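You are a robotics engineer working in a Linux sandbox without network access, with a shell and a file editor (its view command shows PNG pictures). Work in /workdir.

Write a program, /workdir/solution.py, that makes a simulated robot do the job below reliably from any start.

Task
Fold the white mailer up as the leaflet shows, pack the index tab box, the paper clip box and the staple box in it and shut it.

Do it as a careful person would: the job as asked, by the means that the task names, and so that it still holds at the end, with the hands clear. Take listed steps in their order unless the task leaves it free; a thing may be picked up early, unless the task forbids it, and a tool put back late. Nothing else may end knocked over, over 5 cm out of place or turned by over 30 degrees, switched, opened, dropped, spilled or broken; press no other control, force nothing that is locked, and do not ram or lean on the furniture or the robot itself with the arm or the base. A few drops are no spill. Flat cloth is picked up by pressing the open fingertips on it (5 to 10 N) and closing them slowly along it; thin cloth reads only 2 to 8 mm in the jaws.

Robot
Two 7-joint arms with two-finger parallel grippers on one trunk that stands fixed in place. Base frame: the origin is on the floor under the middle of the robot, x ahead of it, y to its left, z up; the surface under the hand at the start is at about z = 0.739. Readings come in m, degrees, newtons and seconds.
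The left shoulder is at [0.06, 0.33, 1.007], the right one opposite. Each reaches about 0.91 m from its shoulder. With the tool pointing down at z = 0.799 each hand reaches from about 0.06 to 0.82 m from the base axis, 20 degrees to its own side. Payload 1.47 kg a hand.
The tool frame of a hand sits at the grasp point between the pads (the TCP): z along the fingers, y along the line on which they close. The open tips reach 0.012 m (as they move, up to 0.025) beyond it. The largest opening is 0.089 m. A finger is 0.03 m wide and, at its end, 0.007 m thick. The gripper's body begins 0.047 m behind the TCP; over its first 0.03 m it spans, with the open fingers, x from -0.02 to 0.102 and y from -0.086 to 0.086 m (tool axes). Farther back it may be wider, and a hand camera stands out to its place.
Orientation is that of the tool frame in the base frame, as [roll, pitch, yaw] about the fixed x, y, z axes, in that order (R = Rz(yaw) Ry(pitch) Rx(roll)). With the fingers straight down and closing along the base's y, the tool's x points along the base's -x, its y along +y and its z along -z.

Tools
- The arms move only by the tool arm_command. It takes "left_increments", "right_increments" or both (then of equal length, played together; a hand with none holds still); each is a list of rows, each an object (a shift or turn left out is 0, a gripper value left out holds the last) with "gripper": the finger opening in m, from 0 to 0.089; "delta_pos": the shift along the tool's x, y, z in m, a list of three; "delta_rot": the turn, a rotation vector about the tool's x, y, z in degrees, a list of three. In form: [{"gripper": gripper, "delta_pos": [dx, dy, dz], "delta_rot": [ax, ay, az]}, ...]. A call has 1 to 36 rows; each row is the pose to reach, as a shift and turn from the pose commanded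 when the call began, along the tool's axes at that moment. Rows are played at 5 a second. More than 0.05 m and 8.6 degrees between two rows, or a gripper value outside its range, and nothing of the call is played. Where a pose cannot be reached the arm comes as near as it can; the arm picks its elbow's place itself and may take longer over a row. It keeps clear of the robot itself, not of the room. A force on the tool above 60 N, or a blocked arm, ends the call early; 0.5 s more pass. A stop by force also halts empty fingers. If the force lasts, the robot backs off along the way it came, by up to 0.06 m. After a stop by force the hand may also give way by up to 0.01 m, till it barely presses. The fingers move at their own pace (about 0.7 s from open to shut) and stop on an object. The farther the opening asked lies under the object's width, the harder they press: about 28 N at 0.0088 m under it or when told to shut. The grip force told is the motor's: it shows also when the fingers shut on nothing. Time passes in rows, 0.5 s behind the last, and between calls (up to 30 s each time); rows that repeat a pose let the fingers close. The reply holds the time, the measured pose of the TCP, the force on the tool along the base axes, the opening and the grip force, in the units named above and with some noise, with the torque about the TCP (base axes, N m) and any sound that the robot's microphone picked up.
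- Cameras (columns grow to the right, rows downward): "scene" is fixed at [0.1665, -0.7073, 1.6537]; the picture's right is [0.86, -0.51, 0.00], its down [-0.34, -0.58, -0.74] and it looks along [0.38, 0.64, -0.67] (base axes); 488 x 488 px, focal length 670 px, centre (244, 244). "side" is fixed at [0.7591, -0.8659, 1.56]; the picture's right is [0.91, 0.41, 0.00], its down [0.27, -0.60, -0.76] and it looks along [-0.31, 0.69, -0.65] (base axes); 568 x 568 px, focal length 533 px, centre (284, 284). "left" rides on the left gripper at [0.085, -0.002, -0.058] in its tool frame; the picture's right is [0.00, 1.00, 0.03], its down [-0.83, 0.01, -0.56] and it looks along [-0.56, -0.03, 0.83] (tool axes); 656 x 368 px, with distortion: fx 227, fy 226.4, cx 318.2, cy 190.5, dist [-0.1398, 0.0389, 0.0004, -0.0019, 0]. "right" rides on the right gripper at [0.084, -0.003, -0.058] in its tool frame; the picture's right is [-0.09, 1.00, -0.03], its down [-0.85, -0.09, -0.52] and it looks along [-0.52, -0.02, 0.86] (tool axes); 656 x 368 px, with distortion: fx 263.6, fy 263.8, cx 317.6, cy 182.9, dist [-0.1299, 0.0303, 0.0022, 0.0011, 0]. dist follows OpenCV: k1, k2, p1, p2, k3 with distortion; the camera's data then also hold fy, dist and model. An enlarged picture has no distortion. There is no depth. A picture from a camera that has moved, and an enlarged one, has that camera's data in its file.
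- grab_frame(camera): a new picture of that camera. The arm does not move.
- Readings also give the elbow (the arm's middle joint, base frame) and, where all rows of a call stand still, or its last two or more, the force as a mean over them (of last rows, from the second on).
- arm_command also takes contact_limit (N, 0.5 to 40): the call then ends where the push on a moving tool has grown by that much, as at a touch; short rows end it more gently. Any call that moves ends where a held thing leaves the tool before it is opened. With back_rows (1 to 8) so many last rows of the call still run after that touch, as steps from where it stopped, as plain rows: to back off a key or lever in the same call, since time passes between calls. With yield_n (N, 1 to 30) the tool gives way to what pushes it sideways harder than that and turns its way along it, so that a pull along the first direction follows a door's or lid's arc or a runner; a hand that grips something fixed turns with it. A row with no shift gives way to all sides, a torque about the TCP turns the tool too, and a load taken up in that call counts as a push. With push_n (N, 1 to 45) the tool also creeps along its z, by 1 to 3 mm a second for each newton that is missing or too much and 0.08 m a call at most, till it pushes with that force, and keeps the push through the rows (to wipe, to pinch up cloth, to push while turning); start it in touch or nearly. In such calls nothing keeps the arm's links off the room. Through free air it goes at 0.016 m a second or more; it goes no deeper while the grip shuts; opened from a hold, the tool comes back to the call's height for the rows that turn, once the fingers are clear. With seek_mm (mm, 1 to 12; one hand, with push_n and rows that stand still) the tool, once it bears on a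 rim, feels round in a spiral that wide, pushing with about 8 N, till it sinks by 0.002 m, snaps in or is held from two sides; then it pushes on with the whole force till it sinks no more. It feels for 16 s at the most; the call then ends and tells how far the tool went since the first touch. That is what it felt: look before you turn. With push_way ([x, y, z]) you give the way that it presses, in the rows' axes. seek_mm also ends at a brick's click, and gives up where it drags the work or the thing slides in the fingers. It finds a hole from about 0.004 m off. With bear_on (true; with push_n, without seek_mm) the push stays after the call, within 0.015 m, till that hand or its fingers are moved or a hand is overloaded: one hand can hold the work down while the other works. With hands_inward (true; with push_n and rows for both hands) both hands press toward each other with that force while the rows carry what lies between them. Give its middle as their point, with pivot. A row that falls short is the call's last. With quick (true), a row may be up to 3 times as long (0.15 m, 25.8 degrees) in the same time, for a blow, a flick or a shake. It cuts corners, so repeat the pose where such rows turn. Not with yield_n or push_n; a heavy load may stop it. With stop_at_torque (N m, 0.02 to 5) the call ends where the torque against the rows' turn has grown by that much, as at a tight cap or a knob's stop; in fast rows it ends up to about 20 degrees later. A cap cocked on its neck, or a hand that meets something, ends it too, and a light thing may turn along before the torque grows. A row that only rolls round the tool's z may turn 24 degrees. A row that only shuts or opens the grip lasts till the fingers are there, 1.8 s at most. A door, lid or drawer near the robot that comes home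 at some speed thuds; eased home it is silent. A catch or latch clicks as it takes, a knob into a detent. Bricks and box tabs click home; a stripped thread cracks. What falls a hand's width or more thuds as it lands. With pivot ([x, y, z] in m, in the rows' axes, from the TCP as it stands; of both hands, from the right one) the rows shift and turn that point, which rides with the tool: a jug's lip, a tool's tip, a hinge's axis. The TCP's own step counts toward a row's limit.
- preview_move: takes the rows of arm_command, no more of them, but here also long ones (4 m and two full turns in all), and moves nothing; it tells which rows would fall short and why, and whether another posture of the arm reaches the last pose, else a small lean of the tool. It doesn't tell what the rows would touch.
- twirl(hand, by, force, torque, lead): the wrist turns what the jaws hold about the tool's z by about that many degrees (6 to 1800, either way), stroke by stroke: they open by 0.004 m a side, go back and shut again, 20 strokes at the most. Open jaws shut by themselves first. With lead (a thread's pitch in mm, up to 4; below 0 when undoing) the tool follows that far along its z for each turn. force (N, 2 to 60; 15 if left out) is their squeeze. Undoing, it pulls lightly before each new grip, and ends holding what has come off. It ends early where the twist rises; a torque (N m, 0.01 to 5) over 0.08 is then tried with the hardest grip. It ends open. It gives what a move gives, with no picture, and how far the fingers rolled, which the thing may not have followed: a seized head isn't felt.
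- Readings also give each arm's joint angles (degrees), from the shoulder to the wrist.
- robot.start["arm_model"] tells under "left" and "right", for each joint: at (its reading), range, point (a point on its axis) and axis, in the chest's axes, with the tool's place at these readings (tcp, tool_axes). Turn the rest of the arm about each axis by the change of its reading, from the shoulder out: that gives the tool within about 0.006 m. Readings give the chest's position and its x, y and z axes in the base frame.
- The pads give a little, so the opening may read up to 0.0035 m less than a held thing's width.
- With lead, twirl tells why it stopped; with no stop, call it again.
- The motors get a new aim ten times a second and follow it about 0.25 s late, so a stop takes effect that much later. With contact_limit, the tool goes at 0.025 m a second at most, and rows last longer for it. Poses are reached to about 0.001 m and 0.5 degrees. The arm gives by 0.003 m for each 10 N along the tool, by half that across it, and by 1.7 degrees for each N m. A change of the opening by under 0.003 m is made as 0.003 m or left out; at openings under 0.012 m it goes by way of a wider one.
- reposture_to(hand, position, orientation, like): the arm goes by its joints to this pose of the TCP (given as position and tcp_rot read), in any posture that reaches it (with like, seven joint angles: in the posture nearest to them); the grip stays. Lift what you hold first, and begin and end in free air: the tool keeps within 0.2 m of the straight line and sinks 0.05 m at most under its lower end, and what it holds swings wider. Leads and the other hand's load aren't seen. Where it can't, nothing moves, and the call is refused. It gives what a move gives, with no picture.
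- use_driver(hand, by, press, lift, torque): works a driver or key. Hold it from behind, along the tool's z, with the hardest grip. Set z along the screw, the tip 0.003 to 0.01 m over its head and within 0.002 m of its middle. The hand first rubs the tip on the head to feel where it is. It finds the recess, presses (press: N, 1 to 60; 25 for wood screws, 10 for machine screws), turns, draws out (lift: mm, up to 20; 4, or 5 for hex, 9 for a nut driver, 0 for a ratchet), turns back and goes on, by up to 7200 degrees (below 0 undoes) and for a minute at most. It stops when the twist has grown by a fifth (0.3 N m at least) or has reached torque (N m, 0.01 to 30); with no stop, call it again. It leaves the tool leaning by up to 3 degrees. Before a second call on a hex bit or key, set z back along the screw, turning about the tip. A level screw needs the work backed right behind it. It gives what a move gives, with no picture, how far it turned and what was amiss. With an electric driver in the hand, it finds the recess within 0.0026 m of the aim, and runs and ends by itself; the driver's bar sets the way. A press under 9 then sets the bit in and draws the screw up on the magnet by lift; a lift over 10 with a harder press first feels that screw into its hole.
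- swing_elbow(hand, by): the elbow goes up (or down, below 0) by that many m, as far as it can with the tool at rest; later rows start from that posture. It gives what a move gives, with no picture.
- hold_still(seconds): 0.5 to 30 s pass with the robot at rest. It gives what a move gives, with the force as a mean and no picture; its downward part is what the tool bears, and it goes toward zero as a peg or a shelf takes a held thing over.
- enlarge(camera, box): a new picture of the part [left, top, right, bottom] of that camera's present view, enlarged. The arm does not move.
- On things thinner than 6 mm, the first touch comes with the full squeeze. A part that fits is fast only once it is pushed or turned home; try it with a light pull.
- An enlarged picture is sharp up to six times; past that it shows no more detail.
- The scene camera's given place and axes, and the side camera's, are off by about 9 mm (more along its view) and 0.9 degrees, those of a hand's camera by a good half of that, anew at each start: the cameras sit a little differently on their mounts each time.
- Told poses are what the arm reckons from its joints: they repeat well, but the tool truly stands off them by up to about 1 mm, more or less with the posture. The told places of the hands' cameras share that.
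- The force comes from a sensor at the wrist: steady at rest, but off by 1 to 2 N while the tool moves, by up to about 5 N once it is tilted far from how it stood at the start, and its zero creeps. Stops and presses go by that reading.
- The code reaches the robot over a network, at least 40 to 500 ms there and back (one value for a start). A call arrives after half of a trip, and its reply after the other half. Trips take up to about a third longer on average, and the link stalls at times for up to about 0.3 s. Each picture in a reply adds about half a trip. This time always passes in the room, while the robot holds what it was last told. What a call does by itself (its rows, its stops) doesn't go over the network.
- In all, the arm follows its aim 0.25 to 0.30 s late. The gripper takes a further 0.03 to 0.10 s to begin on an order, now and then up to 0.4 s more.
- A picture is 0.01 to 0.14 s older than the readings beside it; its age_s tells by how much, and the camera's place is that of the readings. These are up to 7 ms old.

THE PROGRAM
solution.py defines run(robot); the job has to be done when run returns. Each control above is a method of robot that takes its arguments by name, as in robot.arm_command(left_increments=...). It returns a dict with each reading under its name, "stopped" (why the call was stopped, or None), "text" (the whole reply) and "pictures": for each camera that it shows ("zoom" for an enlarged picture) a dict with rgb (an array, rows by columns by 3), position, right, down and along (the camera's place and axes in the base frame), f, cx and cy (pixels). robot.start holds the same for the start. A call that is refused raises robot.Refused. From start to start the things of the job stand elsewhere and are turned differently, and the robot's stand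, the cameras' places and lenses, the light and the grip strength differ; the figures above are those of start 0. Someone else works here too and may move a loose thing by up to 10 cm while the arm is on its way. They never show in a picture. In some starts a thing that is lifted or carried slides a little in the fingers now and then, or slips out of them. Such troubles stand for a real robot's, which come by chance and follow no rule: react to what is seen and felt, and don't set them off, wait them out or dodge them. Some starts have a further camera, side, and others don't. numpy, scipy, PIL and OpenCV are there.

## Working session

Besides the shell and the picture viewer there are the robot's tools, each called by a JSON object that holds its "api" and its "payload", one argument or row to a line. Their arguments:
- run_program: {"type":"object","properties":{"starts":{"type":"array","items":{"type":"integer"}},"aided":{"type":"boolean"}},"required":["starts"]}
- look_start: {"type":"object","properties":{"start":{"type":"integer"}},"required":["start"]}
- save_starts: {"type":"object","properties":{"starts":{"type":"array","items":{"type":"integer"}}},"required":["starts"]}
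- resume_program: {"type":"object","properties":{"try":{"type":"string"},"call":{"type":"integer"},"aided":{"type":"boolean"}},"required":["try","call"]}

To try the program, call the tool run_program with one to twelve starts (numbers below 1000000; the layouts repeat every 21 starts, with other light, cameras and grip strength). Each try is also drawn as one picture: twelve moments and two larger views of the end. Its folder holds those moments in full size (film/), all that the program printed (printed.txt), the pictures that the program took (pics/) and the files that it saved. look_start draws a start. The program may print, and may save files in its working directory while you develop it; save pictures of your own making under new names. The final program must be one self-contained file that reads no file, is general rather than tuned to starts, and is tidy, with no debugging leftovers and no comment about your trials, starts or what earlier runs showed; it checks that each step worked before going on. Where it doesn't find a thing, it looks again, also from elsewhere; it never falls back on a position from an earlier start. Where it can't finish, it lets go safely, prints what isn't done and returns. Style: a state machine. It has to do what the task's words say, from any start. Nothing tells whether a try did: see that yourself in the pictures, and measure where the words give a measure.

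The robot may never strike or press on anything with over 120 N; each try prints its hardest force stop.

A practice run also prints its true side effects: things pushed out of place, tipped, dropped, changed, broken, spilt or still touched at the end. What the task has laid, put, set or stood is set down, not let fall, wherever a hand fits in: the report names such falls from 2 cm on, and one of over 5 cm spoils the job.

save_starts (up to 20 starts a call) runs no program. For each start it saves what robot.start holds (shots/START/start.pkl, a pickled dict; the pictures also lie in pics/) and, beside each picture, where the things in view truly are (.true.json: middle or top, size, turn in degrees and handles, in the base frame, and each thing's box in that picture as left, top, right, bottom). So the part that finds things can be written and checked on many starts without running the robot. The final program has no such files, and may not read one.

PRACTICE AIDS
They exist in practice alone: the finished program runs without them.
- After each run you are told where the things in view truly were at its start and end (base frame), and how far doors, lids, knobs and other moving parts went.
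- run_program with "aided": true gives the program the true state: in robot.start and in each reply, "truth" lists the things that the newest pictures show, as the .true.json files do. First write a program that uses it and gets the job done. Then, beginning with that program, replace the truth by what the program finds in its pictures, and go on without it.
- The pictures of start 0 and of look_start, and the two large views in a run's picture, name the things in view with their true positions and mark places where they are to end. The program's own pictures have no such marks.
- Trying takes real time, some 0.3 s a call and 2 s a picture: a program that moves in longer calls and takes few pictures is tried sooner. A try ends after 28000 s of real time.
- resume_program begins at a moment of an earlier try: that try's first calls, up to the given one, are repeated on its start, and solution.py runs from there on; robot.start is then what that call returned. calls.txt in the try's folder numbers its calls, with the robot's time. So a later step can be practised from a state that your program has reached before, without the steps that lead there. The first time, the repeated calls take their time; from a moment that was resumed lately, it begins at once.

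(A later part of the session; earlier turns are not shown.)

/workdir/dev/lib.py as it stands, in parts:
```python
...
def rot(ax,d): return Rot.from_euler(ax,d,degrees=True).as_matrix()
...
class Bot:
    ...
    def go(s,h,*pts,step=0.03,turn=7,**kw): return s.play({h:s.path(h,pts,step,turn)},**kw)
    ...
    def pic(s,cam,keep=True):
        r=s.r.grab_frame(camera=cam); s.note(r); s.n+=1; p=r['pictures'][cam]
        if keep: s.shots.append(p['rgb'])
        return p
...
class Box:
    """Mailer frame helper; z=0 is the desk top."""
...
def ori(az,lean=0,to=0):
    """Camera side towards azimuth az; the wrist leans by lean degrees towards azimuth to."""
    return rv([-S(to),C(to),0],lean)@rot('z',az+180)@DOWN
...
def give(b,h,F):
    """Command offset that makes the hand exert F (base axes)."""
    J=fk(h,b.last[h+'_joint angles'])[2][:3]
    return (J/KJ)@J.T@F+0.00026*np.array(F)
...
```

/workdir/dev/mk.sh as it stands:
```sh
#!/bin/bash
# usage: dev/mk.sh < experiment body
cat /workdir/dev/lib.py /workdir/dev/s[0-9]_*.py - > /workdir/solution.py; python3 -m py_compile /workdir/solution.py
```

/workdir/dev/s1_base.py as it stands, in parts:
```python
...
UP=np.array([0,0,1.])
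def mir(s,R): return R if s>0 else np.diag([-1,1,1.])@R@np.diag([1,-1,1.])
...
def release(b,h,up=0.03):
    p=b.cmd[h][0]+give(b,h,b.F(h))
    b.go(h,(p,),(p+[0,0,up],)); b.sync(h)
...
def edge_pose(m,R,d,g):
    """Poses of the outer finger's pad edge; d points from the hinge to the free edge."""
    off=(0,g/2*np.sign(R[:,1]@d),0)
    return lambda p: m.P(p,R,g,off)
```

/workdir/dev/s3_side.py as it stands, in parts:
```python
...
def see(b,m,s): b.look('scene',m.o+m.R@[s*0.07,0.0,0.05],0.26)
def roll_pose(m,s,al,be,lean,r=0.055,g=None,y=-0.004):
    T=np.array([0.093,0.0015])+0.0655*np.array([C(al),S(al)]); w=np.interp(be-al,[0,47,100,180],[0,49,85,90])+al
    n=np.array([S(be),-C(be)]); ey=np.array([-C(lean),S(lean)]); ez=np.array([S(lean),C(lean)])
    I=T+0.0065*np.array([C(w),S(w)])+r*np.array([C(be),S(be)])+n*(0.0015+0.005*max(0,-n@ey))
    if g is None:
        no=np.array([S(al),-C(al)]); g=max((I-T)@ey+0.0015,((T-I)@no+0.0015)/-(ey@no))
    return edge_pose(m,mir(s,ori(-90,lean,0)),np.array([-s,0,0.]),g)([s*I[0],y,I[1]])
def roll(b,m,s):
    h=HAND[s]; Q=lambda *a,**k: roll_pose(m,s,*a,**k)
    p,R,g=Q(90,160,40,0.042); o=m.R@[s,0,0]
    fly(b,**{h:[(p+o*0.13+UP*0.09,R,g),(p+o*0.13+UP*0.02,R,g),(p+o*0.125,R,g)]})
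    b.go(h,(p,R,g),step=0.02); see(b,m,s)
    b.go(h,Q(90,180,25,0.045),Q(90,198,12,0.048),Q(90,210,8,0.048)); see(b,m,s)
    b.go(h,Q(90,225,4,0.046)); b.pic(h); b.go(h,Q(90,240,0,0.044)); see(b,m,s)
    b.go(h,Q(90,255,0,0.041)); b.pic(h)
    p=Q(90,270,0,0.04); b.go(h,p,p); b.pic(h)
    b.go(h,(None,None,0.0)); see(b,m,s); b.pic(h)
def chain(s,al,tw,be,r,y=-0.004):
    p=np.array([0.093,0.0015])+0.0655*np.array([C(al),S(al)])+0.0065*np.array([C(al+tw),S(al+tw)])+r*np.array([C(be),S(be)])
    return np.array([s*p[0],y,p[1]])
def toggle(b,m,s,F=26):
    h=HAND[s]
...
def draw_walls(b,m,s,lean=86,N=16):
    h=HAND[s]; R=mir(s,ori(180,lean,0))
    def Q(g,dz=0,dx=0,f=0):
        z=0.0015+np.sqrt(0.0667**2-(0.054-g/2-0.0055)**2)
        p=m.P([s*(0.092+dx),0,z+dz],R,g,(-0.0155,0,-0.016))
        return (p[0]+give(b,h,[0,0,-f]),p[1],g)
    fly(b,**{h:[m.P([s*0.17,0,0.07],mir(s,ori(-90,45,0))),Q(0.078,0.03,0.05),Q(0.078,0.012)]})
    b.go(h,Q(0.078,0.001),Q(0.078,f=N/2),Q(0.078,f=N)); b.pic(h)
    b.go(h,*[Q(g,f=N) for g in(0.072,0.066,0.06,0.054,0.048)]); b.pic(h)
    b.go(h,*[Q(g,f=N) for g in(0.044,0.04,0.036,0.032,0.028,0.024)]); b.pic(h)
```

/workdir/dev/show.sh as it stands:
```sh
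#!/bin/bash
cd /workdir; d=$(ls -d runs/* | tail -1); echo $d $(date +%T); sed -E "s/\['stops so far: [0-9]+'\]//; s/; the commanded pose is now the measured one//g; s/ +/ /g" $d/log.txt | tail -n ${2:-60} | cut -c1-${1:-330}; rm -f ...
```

View /tmp/m.png

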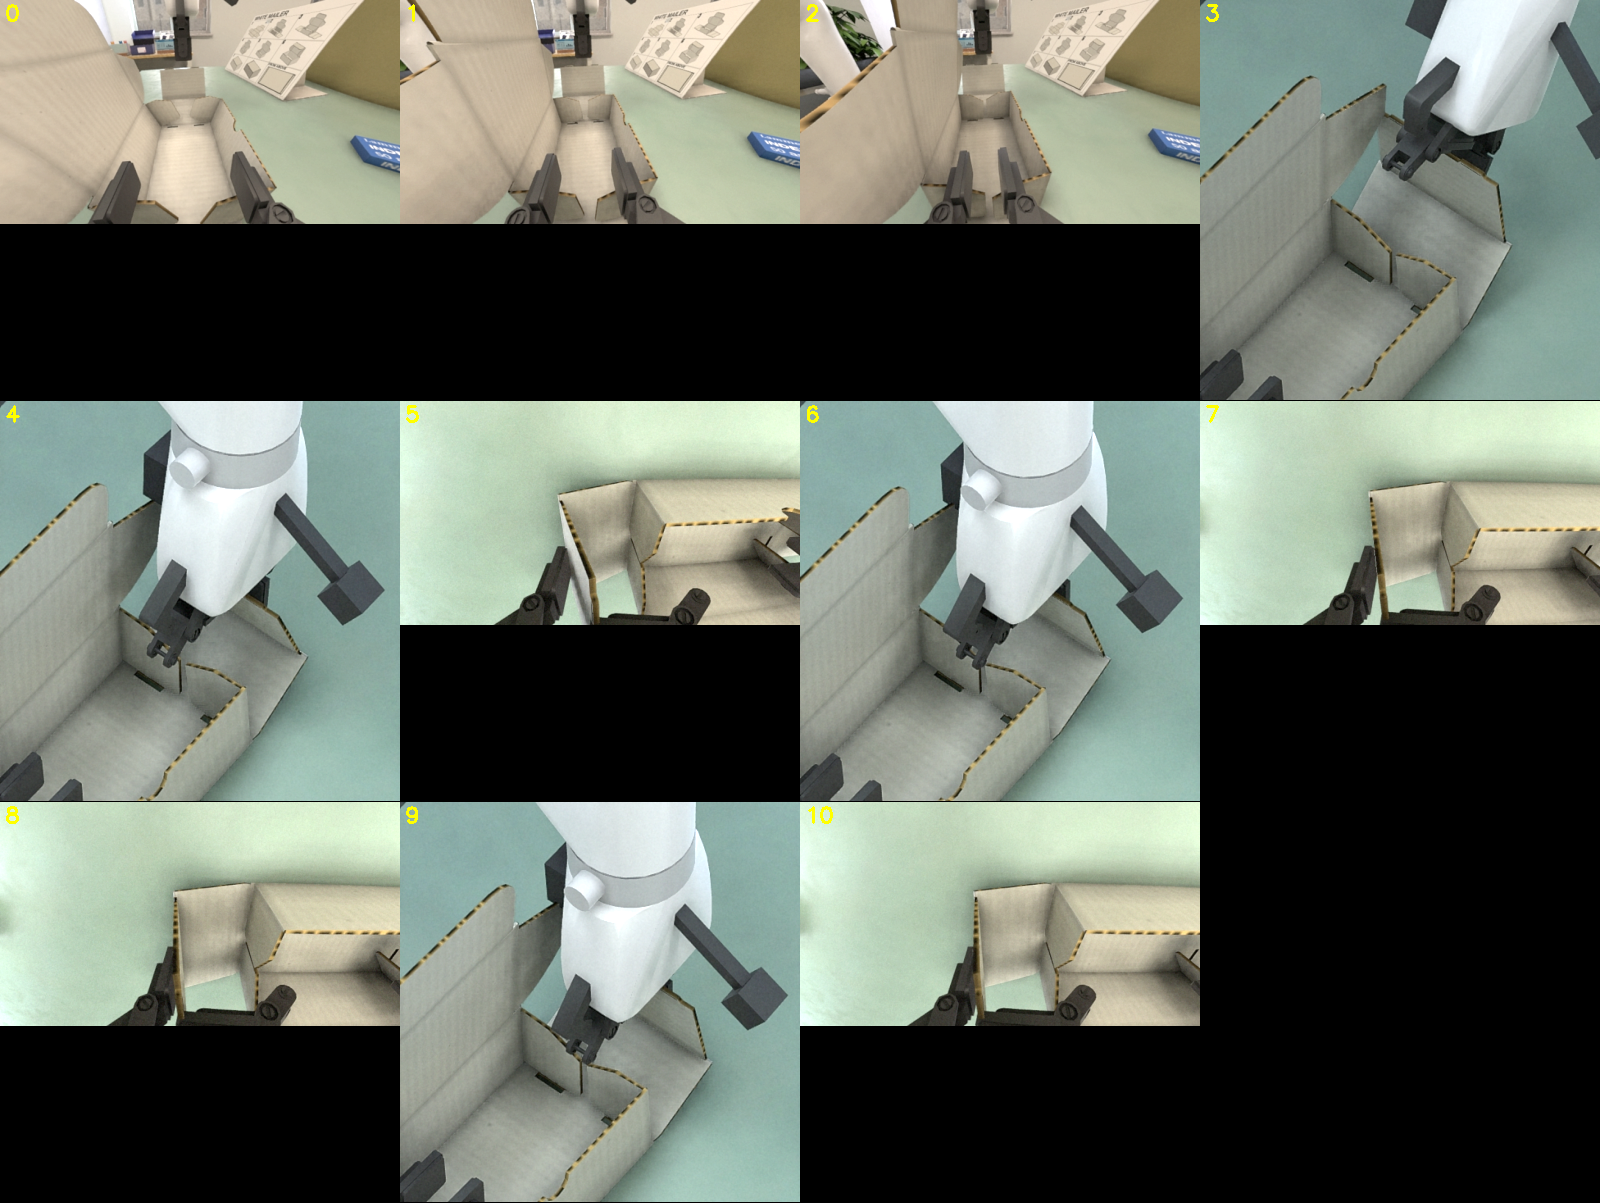

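```bash
cd /workdir && python3 - <<'EOF'
s=open('dev/s3_side.py').read()
s=s.replace("""    b.go(h,*[Q(g,f=N) for g in(0.072,0.066,0.06,0.054,0.048)]); b.pic(h)
    b.go(h,*[Q(g,f=N) for g in(0.044,0.04,0.036,0.032,0.028,0.024)]); b.pic(h)
""","""    b.go(h,*[Q(g,f=N) for g in(0.07,0.062,0.054)])
    return lambda: b.go(h,*[Q(g,f=N) for g in(0.046,0.038,0.03)])
""").replace("Q(0.078,f=N)); b.pic(h)","Q(0.078,f=N))").replace("def roll(b,m,s):","def roll(b,m,s,more=None):").replace("b.go(h,(p,R,g),step=0.02); see(b,m,s)","b.go(h,(p,R,g),step=0.02); more and more(); see(b,m,s)")
open('dev/s3_side.py','w').write(s)
EOF
dev/mk.sh <<'EOF'
def ex(b):
    b.pic('scene',False); m=Box(b); b.g['left']=0.03
    release(b,'right'); more=draw_walls(b,m,-1)
    roll(b,m,1,more)
EOF
```

```text
(no output)
```

{"api": "resume_program", "payload": {
  "try": "036_start16",
  "call": 78,
  "aided": true
}}

```text
start 16: the program ran to its end; ended at 185 s after 23 calls; force stops 0; side effects: starter box left front ear is still touched; starter box right side is still touched; starter box right inner is still touched; picture: runs/041_start16/film.png
truly, at the start (base frame, m): white mailer middle [0.547, 0.064, 0.747], turned 75.0 degrees; index tab box middle [0.861, -0.062, 0.754], turned -39.0 degrees; white mailer inside top [0.543, 0.065, 0.749], turned 75.0 degrees; paper clip box middle [0.587, 0.354, 0.754], turned 56.0 degrees; staple box middle [0.793, -0.363, 0.754], turned -168.0 degrees; white mailer right outer wall middle [0.58, 0.185, 0.747], turned to -0.0 degrees (shut 90.0, open 0.0); white mailer right wall top middle [0.59, 0.22, 0.747], turned to 0.0 degrees (shut 90.0, open 0.0); white mailer right back ear middle [0.495, 0.196, 0.747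], turned to 0.0 degrees (shut 90.0, open 0.0); white mailer right inner wall middle [0.599, 0.254, 0.747], turned to 0.0 degrees (shut 90.0, open 0.0); white mailer right front ear middle [0.659, 0.151, 0.747], turned to -0.0 degrees (shut 90.0, open 0.0); white mailer right lid wing middle [0.409, 0.211, 0.747], turned to 0.0 degrees (shut 90.0, open 0.0); white mailer back wall middle [0.463, 0.087, 0.747], turned to -0.0 degrees (shut 90.0, open 0.0); white mailer front wall middle [0.63, 0.041, 0.747], turned to 0.0 degrees (shut 90.0, open 0.0); white mailer left inner wall middle [0.495, -0.126, 0.747], turned to 0.0 degrees (shut 90.0, open 0.0); white mailer lid middle [0.381, 0.109, 0.747], turned to -0.0 degrees (shut 90.0, open 0.0); white mailer left wall top middle [0.504, -0.092, 0.747], turned to 0.0 degrees (shut 90.0, open 0.0)
truly, at the end (base frame, m): white mailer middle [0.533, 0.002, 0.747], turned 90.0 degrees; index tab box middle [0.861, -0.062, 0.754], turned -39.0 degrees; white mailer inside top [0.529, 0.002, 0.749], turned 90.0 degrees; paper clip box middle [0.587, 0.354, 0.754], turned 56.0 degrees; staple box middle [0.793, -0.363, 0.754], turned -168.0 degrees; white mailer right wall top middle [0.533, 0.093, 0.812], turned to 94.7 degrees (shut 90.0, open 0.0); white mailer right inner wall middle [0.533, 0.08, 0.781], turned to 67.7 degrees (shut 90.0, open 0.0); white mailer right outer wall middle [0.533, 0.096, 0.78], turned to 89.1 degrees (shut 90.0, open 0.0); white mailer right back ear middle [0.501, 0.093, 0.78], turned to 89.4 degrees (shut 90.0, open 0.0); white mailer left front ear middle [0.563, -0.093, 0.778], turned to 76.8 degrees (shut 90.0, open 0.0); white mailer left back ear middle [0.5, -0.088, 0.78], turned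 to 87.7 degrees (shut 90.0, open 0.0); white mailer left lid wing middle [0.473, -0.103, 0.864], turned to 0.0 degrees (shut 90.0, open 0.0); white mailer left outer wall middle [0.533, -0.124, 0.747], turned to 0.2 degrees (shut 90.0, open 0.0); white mailer left wall top middle [0.533, -0.16, 0.748], turned to 0.7 degrees (shut 90.0, open 0.0); white mailer front wall middle [0.587, 0.002, 0.779], turned to 90.8 degrees (shut 90.0, open 0.0); white mailer right lid wing middle [0.475, 0.109, 0.864], turned to 0.9 degrees (shut 90.0, open 0.0)
truly, parts that move: white mailer right outer wall turns from 90 (shut) to 0 (open) degrees: -0 at the start, -0 to 90.3 on the way, 89.1 at the end; white mailer right wall top turns from 90 (shut) to 0 (open) degrees: 0 at the start, 0 to 99.1 on the way, 94.7 at the end; white mailer right back ear turns from 90 (shut) to 0 (open) degrees: 0 at the start, 0 to 89.8 on the way, 89.4 at the end; white mailer right inner wall turns from 90 (shut) to 0 (open) degrees: 0 at the start, -2.4 to 67.7 on the way, 67.7 at the end; white mailer right front ear turns from 90 (shut) to 0 (open) degrees: -0 at the start, -0 to 89.8 on the way, 89.4 at the end; white mailer right lid wing turns from 90 (shut) to 0 (open) degrees: 0 at the start, -0.2 to 1.4 on the way, 0.9 at the end; white mailer back wall turns from 90 (shut) to 0 (open) degrees: -0 at the start, -0 to 80.7 on the way, 80.7 at the end; white mailer front wall turns from 90 (shut) to 0 (open) degrees: 0 at the start, 0 to 90.8 on the way, 90.8 at the end
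```

```bash
cd /workdir && dev/show.sh 200 30
```

```text
runs/041_start16 18:11:26
#2 t=159.4 R(-137.4 1.4 34.7) e(-4.7 -1.8 -15.5) F(-0.5 1.3 -0.4) | lbe=88 lfe=82 rbe=90 rfe=85 riw=-2 rwt=49
#3 t=164.3 R(-75.8 -0.0 95.0) e(-0.0 -1.0 1.1) F(-0.9 2.1 0.9) o77.5 | bw=68 fw=71 l=6
#4 t=165.6 R(-74.7 -0.0 79.5) e(1.7 1.8 6.2) F(0.0 1.1 14.5) o77.2 | 
#5 t=166.9 R(-74.3 -0.2 76.4) e(1.9 2.4 5.9) F(0.6 2.8 12.4) o53.2 | bw=80 fw=82
#6 t=169.4 L(196.3 -4.0 66.5) e(-0.0 0.0 0.4) F(0.2 0.2 0.1) o60.0 | row=38
#7 t=171.5 L(71.5 -4.3 65.9) e(0.3 0.1 -0.2) F(-0.1 1.9 0.7) o60.4 | rfe=89 riw=6 row=89 rwt=65
#8 t=173.0 R(-74.5 0.1 71.1) e(1.6 2.3 6.0) F(-1.1 2.6 13.3) o29.9 | 
 pic 0 
#10 t=175.7 L(74.6 -10.8 54.5) e(7.5 5.9 13.1) F(0.3 0.8 1.7) o51.2 stopped in row 6 (left hand): the held thing left the tool | lbe=92 riw=21 row=82 rwt=88
#11 t=176.6 L(71.7 -5.8 41.7) e(1.8 2.1 0.5) F(1.3 0.1 1.2) o51.2 | fw=90 lbe=90 riw=37 row=86 rwt=86
 pic 1 riw=33 rwt=89
#13 t=178.2 L(74.4 -4.8 33.9) e(0.7 0.5 -0.6) F(-0.5 -1.7 0.4) o42.3 | riw=36 row=90 rwt=99
#15 t=180.0 L(79.8 -5.8 30.5) e(1.8 0.6 0.6) F(0.0 -0.4 2.9) o31.6 | lbe=88 riw=50
 pic 3 
#17 t=181.7 L(83.7 -6.1 30.0) e(1.9 -1.0 2.1) F(0.0 -2.2 4.3) o22.8 | riw=62
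#19 t=183.1 L(87.6 -6.4 30.0) e(2.2 -2.1 3.1) F(0.1 -4.1 5.7) o21.3 | lfe=77 riw=66 rwt=96
#21 t=184.2 L(87.7 -6.4 30.0) e(2.2 -2.0 3.1) F(0.2 -4.0 5.5) o21.3 | 
 pic 6 
```

View /tmp/m.png

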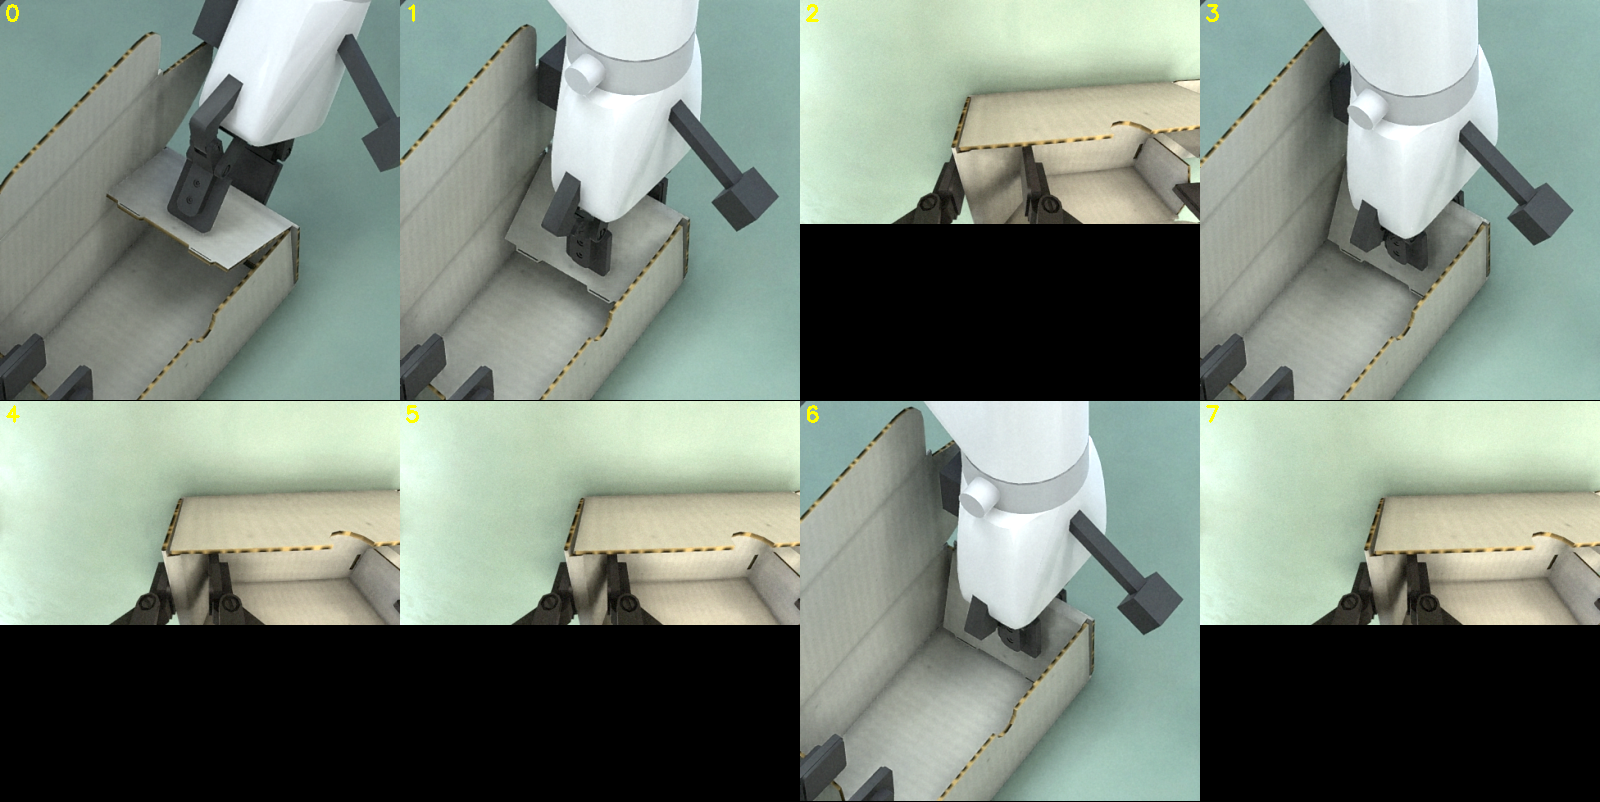

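```bash
cd /workdir && python3 - <<'EOF'
s=open('dev/s3_side.py').read()
s=s.replace("np.interp(be-al,[0,47,100,180],[0,49,85,90])","np.interp(be-al,[0,120,180],[5,20,60])")
s=s.replace("(p+o*0.13+UP*0.09,R,g),(p+o*0.13+UP*0.02,R,g),(p+o*0.125,R,g)","(p+o*0.16+UP*0.05,R,g),(p+o*0.15,R,g)")
s=s.replace("    b.go(h,(None,None,0.0)); see(b,m,s); b.pic(h)\n","""    b.go(h,(None,None,0.0)); see(b,m,s); b.pic(h)
    p=b.cmd[h][0]
    for f in(15,30,45): b.go(h,(p+give(b,h,[0,0,-f]),),step=0.004)
    b.go(h,(p,None,0.012),(p,None,0.03),(p+UP*0.06,)); see(b,m,s); b.pic(h)
""")
open('dev/s3_side.py','w').write(s)
EOF
dev/mk.sh <<'EOF'
def ex(b):
    b.pic('scene',False); m=Box(b); b.g['left']=0.06
    release(b,'right'); more=draw_walls(b,m,-1)
    roll(b,m,1,more)
EOF
```

```text
(no output)
```

{"api": "resume_program", "payload": {
  "try": "034_start16",
  "call": 65,
  "aided": true
}}

```text
start 16: the program ran to its end; ended at 170 s after 28 calls; force stops 1, the hardest at 62 N; side effects: starter box left front ear is still touched; starter box right dust is still touched; starter box left back ear is still touched; starter box right side is still touched; starter box right inner is still touched; picture: runs/042_start16/film.png
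truly, at the start (base frame, m): white mailer middle [0.547, 0.064, 0.747], turned 75.0 degrees; index tab box middle [0.861, -0.062, 0.754], turned -39.0 degrees; white mailer inside top [0.543, 0.065, 0.749], turned 75.0 degrees; paper clip box middle [0.587, 0.354, 0.754], turned 56.0 degrees; staple box middle [0.793, -0.363, 0.754], turned -168.0 degrees; white mailer right outer wall middle [0.58, 0.185, 0.747], turned to -0.0 degrees (shut 90.0, open 0.0); white mailer right wall top middle [0.59, 0.22, 0.747], turned to 0.0 degrees (shut 90.0, open 0.0); white mailer right back ear middle [0.495, 0.196, 0.747], turned to 0.0 degrees (shut 90.0, open 0.0); white mailer right inner wall middle [0.599, 0.254, 0.747], turned to 0.0 degrees (shut 90.0, open 0.0); white mailer right front ear middle [0.659, 0.151, 0.747], turned to -0.0 degrees (shut 90.0, open 0.0); white mailer right lid wing middle [0.409, 0.211, 0.747], turned to 0.0 degrees (shut 90.0, open 0.0); white mailer back wall middle [0.463, 0.087, 0.747], turned to -0.0 degrees (shut 90.0, open 0.0); white mailer front wall middle [0.63, 0.041, 0.747], turned to 0.0 degrees (shut 90.0, open 0.0); white mailer left inner wall middle [0.495, -0.126, 0.747], turned to 0.0 degrees (shut 90.0, open 0.0); white mailer lid middle [0.381, 0.109, 0.747], turned to -0.0 degrees (shut 90.0, open 0.0); white mailer left wall top middle [0.504, -0.092, 0.747], turned to 0.0 degrees (shut 90.0, open 0.0)
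truly, at the end (base frame, m): white mailer middle [0.536, -0.002, 0.748], turned 89.0 degrees; index tab box middle [0.861, -0.062, 0.754], turned -39.0 degrees; white mailer inside top [0.532, -0.002, 0.749], turned 89.0 degrees; paper clip box middle [0.587, 0.354, 0.754], turned 56.0 degrees; staple box middle [0.793, -0.363, 0.754], turned -168.0 degrees; white mailer right wall top middle [0.538, 0.09, 0.816], turned to 14.3 degrees (shut 90.0, open 0.0); white mailer right inner wall middle [0.538, 0.075, 0.791], turned to 139.4 degrees (shut 90.0, open 0.0); white mailer right outer wall middle [0.538, 0.091, 0.781], turned to 90.4 degrees (shut 90.0, open 0.0); white mailer left front ear middle [0.563, -0.095, 0.779], turned to 83.9 degrees (shut 90.0, open 0.0); white mailer left back ear middle [0.504, -0.091, 0.779], turned to 91.4 degrees (shut 90.0, open 0.0); white mailer left lid wing middle [0.492, -0.107, 0.863], turned to 0.0 degrees (shut 90.0, open 0.0); white mailer right lid wing middle [0.496, 0.105, 0.864], turned to -3.5 degrees (shut 90.0, open 0.0); white mailer left outer wall middle [0.534, -0.128, 0.748], turned to 0.5 degrees (shut 90.0, open 0.0); white mailer left wall top middle [0.533, -0.164, 0.748], turned to 0.6 degrees (shut 90.0, open 0.0); white mailer front wall middle [0.589, -0.003, 0.781], turned to 91.5 degrees (shut 90.0, open 0.0); white mailer lid middle [0.495, -0.001, 0.863], turned to 15.1 degrees (shut 90.0, open 0.0)
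truly, parts that move: white mailer right outer wall turns from 90 (shut) to 0 (open) degrees: -0 at the start, -0 to 92.4 on the way, 90.4 at the end; white mailer right wall top turns from 90 (shut) to 0 (open) degrees: 0 at the start, 0 to 28.1 on the way, 14.3 at the end; white mailer right back ear turns from 90 (shut) to 0 (open) degrees: 0 at the start, 0 to 106.2 on the way, 90 at the end; white mailer right inner wall turns from 90 (shut) to 0 (open) degrees: 0 at the start, 0 to 141.8 on the way, 139.4 at the end; white mailer right front ear turns from 90 (shut) to 0 (open) degrees: -0 at the start, -0 to 109.9 on the way, 90.1 at the end; white mailer right lid wing turns from 90 (shut) to 0 (open) degrees: 0 at the start, -3.5 to 1.5 on the way, -3.5 at the end; white mailer back wall turns from 90 (shut) to 0 (open) degrees: -0 at the start, -0 to 81.5 on the way, 81.5 at the end; white mailer front wall turns from 90 (shut) to 0 (open) degrees: 0 at the start, 0 to 91.5 on the way, 91.5 at the end
```

```bash
cd /workdir && dev/show.sh 200 30
```

```text
runs/042_start16 18:13:48
#2 t=142.3 R(-136.1 1.3 34.5) e(-4.4 -1.1 -15.6) F(-0.6 1.1 -0.5) | lbe=88 lfe=82 rfe=85 riw=19 row=37 rwt=2
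#3 t=147.2 R(-75.3 0.5 95.1) e(-0.5 -0.5 1.2) F(-0.7 2.0 0.9) o77.5 | bw=68 fw=71
#4 t=148.5 R(-75.6 -0.7 79.6) e(2.3 1.0 6.3) F(0.1 1.2 14.6) o77.5 | 
#5 t=149.8 R(-74.9 -0.2 76.2) e(2.0 1.5 5.8) F(0.0 3.2 12.6) o51.2 | bw=81 fw=83
#6 t=151.9 L(223.4 -4.7 71.4) e(0.7 -0.2 -0.2) F(-0.1 0.3 -0.2) o55.3 | l=6
#7 t=154.2 L(74.9 -4.4 71.6) e(0.4 1.2 0.0) F(0.9 2.3 1.3) o55.9 | rbe=106 rfe=110 riw=40 row=92 rwt=20
#8 t=155.5 R(-75.3 -0.2 71.2) e(1.9 1.4 6.1) F(-0.2 3.3 13.6) o29.6 | rbe=94 rfe=94 riw=42 row=90
 pic 0 
#11 t=157.9 L(78.0 -8.3 56.4) e(4.6 7.1 9.2) F(-0.4 14.9 14.2) o46.1 | rbe=90 rfe=90 riw=84 rwt=28
 pic 1 
#13 t=159.6 L(83.0 -10.4 52.7) e(7.1 8.6 12.8) F(0.8 17.5 19.3) o38.1 | riw=97
#15 t=161.2 L(85.3 -11.2 51.1) e(7.9 7.0 16.3) F(0.5 18.3 25.0) o30.4 | lbe=91 riw=109 row=85 rwt=24
 pic 3 
#17 t=162.9 L(83.9 -11.1 50.9) e(7.4 0.6 18.8) F(0.6 9.4 25.7) o24.8 | riw=127 row=87 rwt=9
#19 t=164.2 L(83.8 -11.2 50.8) e(7.3 -4.5 20.6) F(0.3 3.2 28.8) o23.6 | riw=133 rwt=4
#21 t=166.0 L(84.2 -10.7 50.3) e(6.9 -4.2 20.1) F(1.0 3.4 25.8) o21.6 | riw=137 row=89
 pic 6 
#24 t=167.8 L(84.5 -10.7 50.0) e(10.5 -5.6 29.3) F(1.0 4.8 38.5) o18.9 | riw=142 rlw=-2 rwt=3
#25 t=169.7 L(85.9 -10.9 49.6) e(14.9 -5.5 38.2) F(0.5 3.2 3.8) o16.3 stopped in row 7 (left hand): the force on the tool passed its limit at 62 N (the readings are from after the stop) | lfe=84 riw=1
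 pic 8 
 pic 9 fw=92 rlw=-4
```

View /tmp/m.png

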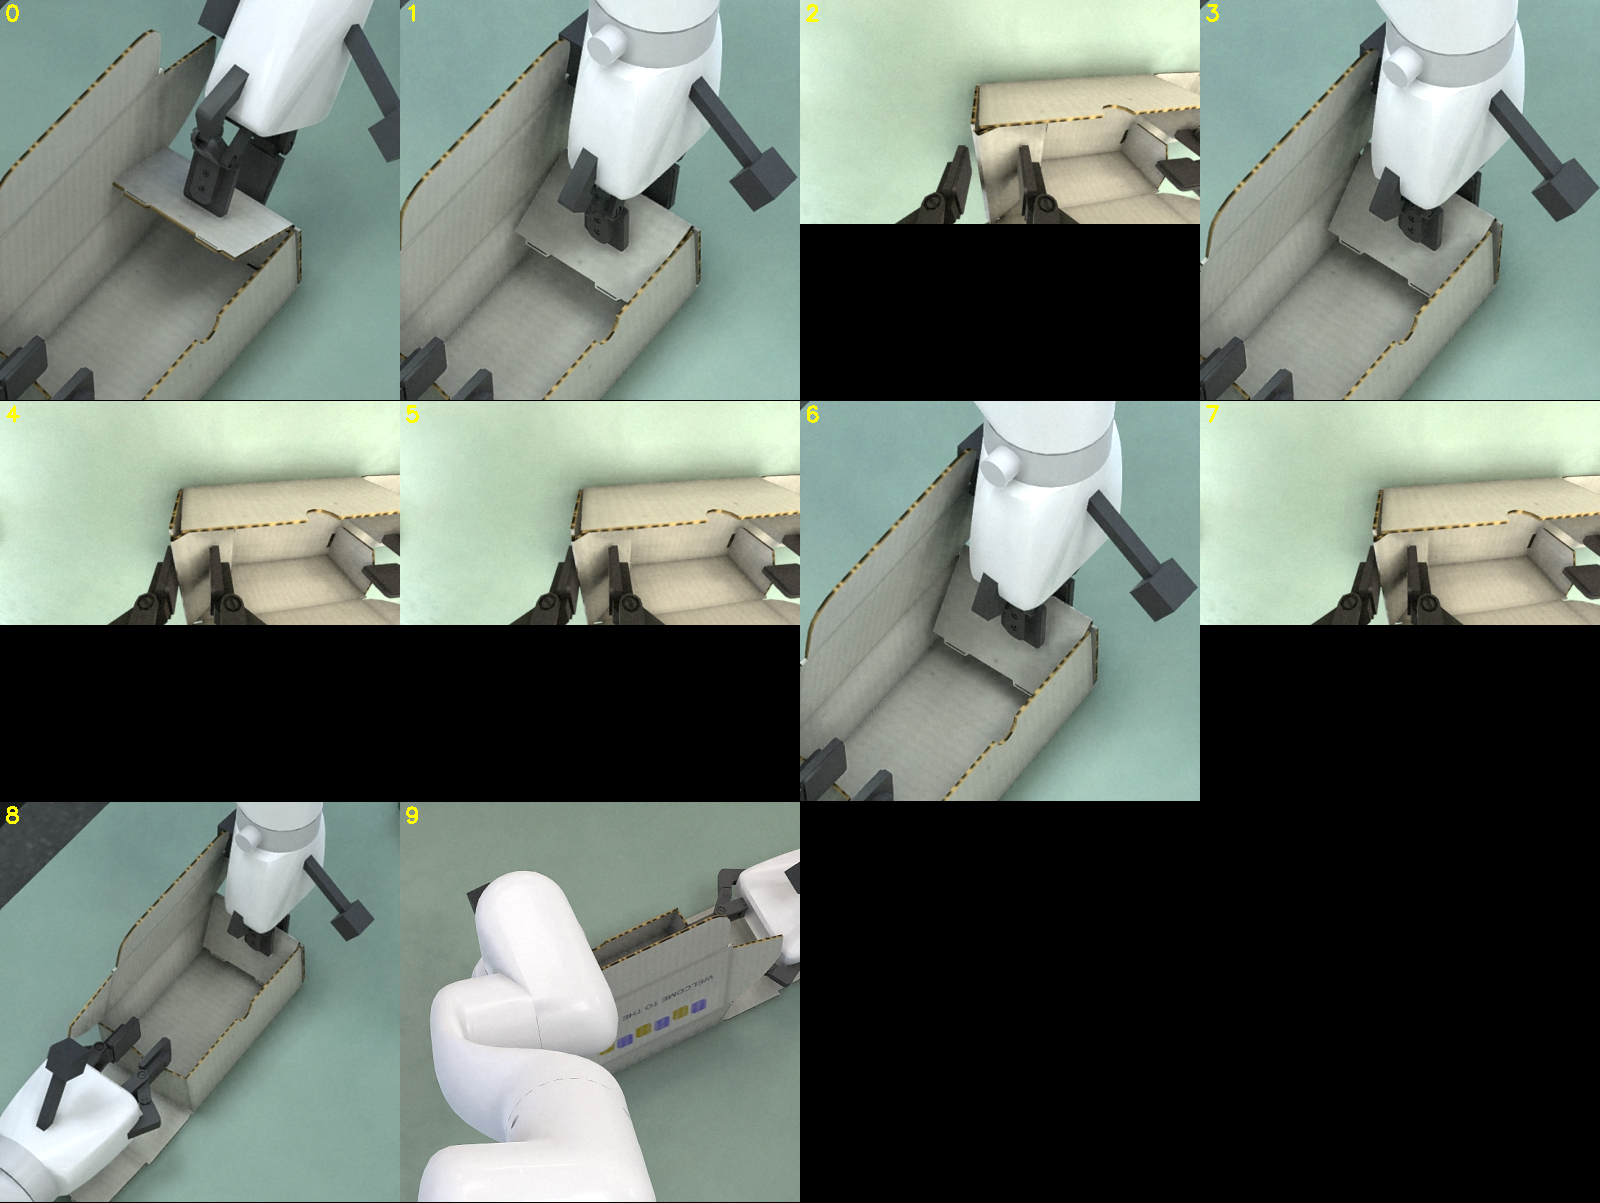

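```bash
cd /workdir && python3 - <<'EOF'
s=open('dev/s3_side.py').read()
s=s.replace("def roll_pose(m,s,al,be,lean,r=0.055,g=None,y=-0.004):","def roll_pose(m,s,al,be,lean,r=0.055,g=None,y=-0.014):")
s=s.replace("edge_pose(m,mir(s,ori(-90,lean,0)),np.array([-s,0,0.]),g)","edge_pose(m,mir(s,rot('y',lean)@ori(-90,7,-90)),np.array([-s,0,0.]),g)")
s=s.replace("for f in(15,30,45)","for f in(10,20,30)")
open('dev/s3_side.py','w').write(s)
EOF
dev/mk.sh <<'EOF'
def ex(b):
    b.pic('scene',False); m=Box(b); b.g['left']=0.06
    release(b,'right'); more=draw_walls(b,m,-1)
    roll(b,m,1,more)
EOF
```

```text
(no output)
```

{"api": "resume_program", "payload": {
  "try": "034_start16",
  "call": 65,
  "aided": true
}}

```text
start 16: the program ran to its end; ended at 172 s after 29 calls; force stops 0; side effects: starter box left back ear is still touched; starter box right inner is still touched; picture: runs/043_start16/film.png
truly, at the start (base frame, m): white mailer middle [0.547, 0.064, 0.747], turned 75.0 degrees; index tab box middle [0.861, -0.062, 0.754], turned -39.0 degrees; white mailer inside top [0.543, 0.065, 0.749], turned 75.0 degrees; paper clip box middle [0.587, 0.354, 0.754], turned 56.0 degrees; staple box middle [0.793, -0.363, 0.754], turned -168.0 degrees; white mailer right outer wall middle [0.58, 0.185, 0.747], turned to -0.0 degrees (shut 90.0, open 0.0); white mailer right wall top middle [0.59, 0.22, 0.747], turned to 0.0 degrees (shut 90.0, open 0.0); white mailer right back ear middle [0.495, 0.196, 0.747], turned to 0.0 degrees (shut 90.0, open 0.0); white mailer right inner wall middle [0.599, 0.254, 0.747], turned to 0.0 degrees (shut 90.0, open 0.0); white mailer right front ear middle [0.659, 0.151, 0.747], turned to -0.0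 degrees (shut 90.0, open 0.0); white mailer right lid wing middle [0.409, 0.211, 0.747], turned to 0.0 degrees (shut 90.0, open 0.0); white mailer back wall middle [0.463, 0.087, 0.747], turned to -0.0 degrees (shut 90.0, open 0.0); white mailer front wall middle [0.63, 0.041, 0.747], turned to 0.0 degrees (shut 90.0, open 0.0); white mailer left inner wall middle [0.495, -0.126, 0.747], turned to 0.0 degrees (shut 90.0, open 0.0); white mailer lid middle [0.381, 0.109, 0.747], turned to -0.0 degrees (shut 90.0, open 0.0); white mailer left wall top middle [0.504, -0.092, 0.747], turned to 0.0 degrees (shut 90.0, open 0.0)
truly, at the end (base frame, m): white mailer middle [0.538, 0.015, 0.776], turned 88.0 degrees; index tab box middle [0.861, -0.062, 0.754], turned -39.0 degrees; white mailer inside top [0.534, 0.015, 0.777], turned 88.0 degrees; paper clip box middle [0.587, 0.354, 0.754], turned 56.0 degrees; staple box middle [0.793, -0.363, 0.754], turned -168.0 degrees; white mailer right outer wall middle [0.541, 0.095, 0.835], turned to 89.0 degrees (shut 90.0, open 0.0); white mailer right inner wall middle [0.54, 0.079, 0.832], turned to 76.0 degrees (shut 90.0, open 0.0); white mailer right front ear middle [0.574, 0.09, 0.835], turned to 89.3 degrees (shut 90.0, open 0.0); white mailer right wall top middle [0.54, 0.082, 0.865], turned to 88.2 degrees (shut 90.0, open 0.0); white mailer right back ear middle [0.511, 0.093, 0.832], turned to 89.4 degrees (shut 90.0, open 0.0); white mailer left back ear middle [0.504, -0.082, 0.777], turned to 81.0 degrees (shut 90.0, open 0.0); white mailer left front ear middle [0.568, -0.088, 0.778], turned to 74.2 degrees (shut 90.0, open 0.0); white mailer left lid wing middle [0.485, -0.119, 0.855], turned to 0.0 degrees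 (shut 90.0, open 0.0); white mailer left outer wall middle [0.533, -0.106, 0.747], turned to 17.7 degrees (shut 90.0, open 0.0); white mailer left wall top middle [0.532, -0.142, 0.747], turned to 0.6 degrees (shut 90.0, open 0.0); white mailer left inner wall middle [0.53, -0.177, 0.748], turned to -0.0 degrees (shut 90.0, open 0.0)
truly, parts that move: white mailer right outer wall turns from 90 (shut) to 0 (open) degrees: -0 at the start, -0 to 92.4 on the way, 89 at the end; white mailer right wall top turns from 90 (shut) to 0 (open) degrees: 0 at the start, 0 to 91.5 on the way, 88.2 at the end; white mailer right back ear turns from 90 (shut) to 0 (open) degrees: 0 at the start, 0 to 107.4 on the way, 89.4 at the end; white mailer right inner wall turns from 90 (shut) to 0 (open) degrees: 0 at the start, 0 to 76 on the way, 76 at the end; white mailer right front ear turns from 90 (shut) to 0 (open) degrees: -0 at the start, -0 to 107.9 on the way, 89.3 at the end; white mailer right lid wing turns from 90 (shut) to 0 (open) degrees: 0 at the start, -0.7 to 1.5 on the way, -0.7 at the end; white mailer back wall turns from 90 (shut) to 0 (open) degrees: -0 at the start, -0 to 81.7 on the way, 81.7 at the end; white mailer front wall turns from 90 (shut) to 0 (open) degrees: 0 at the start, 0 to 83.8 on the way, 83.8 at the end
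```

```bash
cd /workdir && dev/show.sh 200 30
```

```text
runs/043_start16 18:15:19
#2 t=142.3 R(-136.1 1.3 34.5) e(-4.4 -1.1 -15.6) F(-0.6 1.1 -0.5) | lbe=88 lfe=82 rfe=85 riw=19 row=37 rwt=2
#3 t=147.3 R(-76.0 0.1 94.9) e(-0.2 -1.2 1.0) F(-0.8 2.1 0.8) o77.5 | bw=68 fw=71
#4 t=148.6 R(-74.7 -0.1 79.6) e(1.8 1.8 6.3) F(0.0 2.6 12.2) o77.2 | 
#5 t=149.9 R(-74.5 -0.0 76.2) e(1.8 1.9 5.7) F(0.3 2.7 11.7) o51.2 | bw=81 fw=82
#6 t=152.1 L(223.9 -15.0 71.3) e(1.1 0.2 -0.2) F(0.1 0.6 0.0) o55.3 | l=6
#7 t=154.4 L(73.6 -13.8 73.1) e(-0.2 -0.1 1.5) F(0.3 2.2 1.1) o55.9 | rbe=107 rfe=108 riw=39 row=92 rwt=22
#8 t=155.9 R(-75.0 0.0 71.2) e(1.7 1.7 6.1) F(-2.0 2.4 14.6) o29.2 | rbe=99 rfe=93 row=91
 pic 0 
#11 t=158.3 L(72.5 -14.6 50.1) e(0.5 1.0 2.9) F(-0.2 2.8 4.9) o46.7 | rbe=95 riw=46 rwt=72
 pic 1 
#13 t=160.0 L(75.1 -14.4 42.2) e(0.3 -0.3 2.3) F(1.0 1.4 3.1) o38.8 | rbe=93 rfe=91 riw=41 rwt=89
#15 t=161.2 L(80.2 -14.6 38.5) e(0.5 0.1 3.9) F(-0.4 1.4 5.5) o29.2 | riw=54 rwt=91
 pic 3 
#17 t=162.8 L(85.1 -14.7 36.8) e(0.5 -0.2 4.9) F(-1.2 2.3 7.8) o19.6 | rbe=90 riw=70
#19 t=164.2 L(86.5 -14.7 36.8) e(0.4 -3.3 6.8) F(-1.3 -0.2 9.5) o18.4 | rfe=89 riw=73
#21 t=165.4 L(86.5 -14.7 36.8) e(0.4 -3.3 6.8) F(-1.4 0.2 9.5) o18.4 | 
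 pic 6 
#24 t=166.9 L(86.6 -14.7 36.8) e(2.7 -4.4 12.9) F(-1.3 0.2 17.8) o18.4 | 
#25 t=168.0 L(86.7 -14.7 36.7) e(4.9 -5.4 18.9) F(-2.3 -0.3 27.6) o18.0 | 
#26 t=169.1 L(86.8 -14.8 36.5) e(7.0 -6.4 24.8) F(-4.3 0.5 36.7) o18.0 | riw=74
#27 t=171.0 L(94.6 -6.7 65.2) e(-7.3 4.7 -25.2) F(-0.4 -2.3 -2.2) o30.4 | lbe=81 lfe=74 low=18 riw=76 row=89 rwt=88
 pic 8 
```

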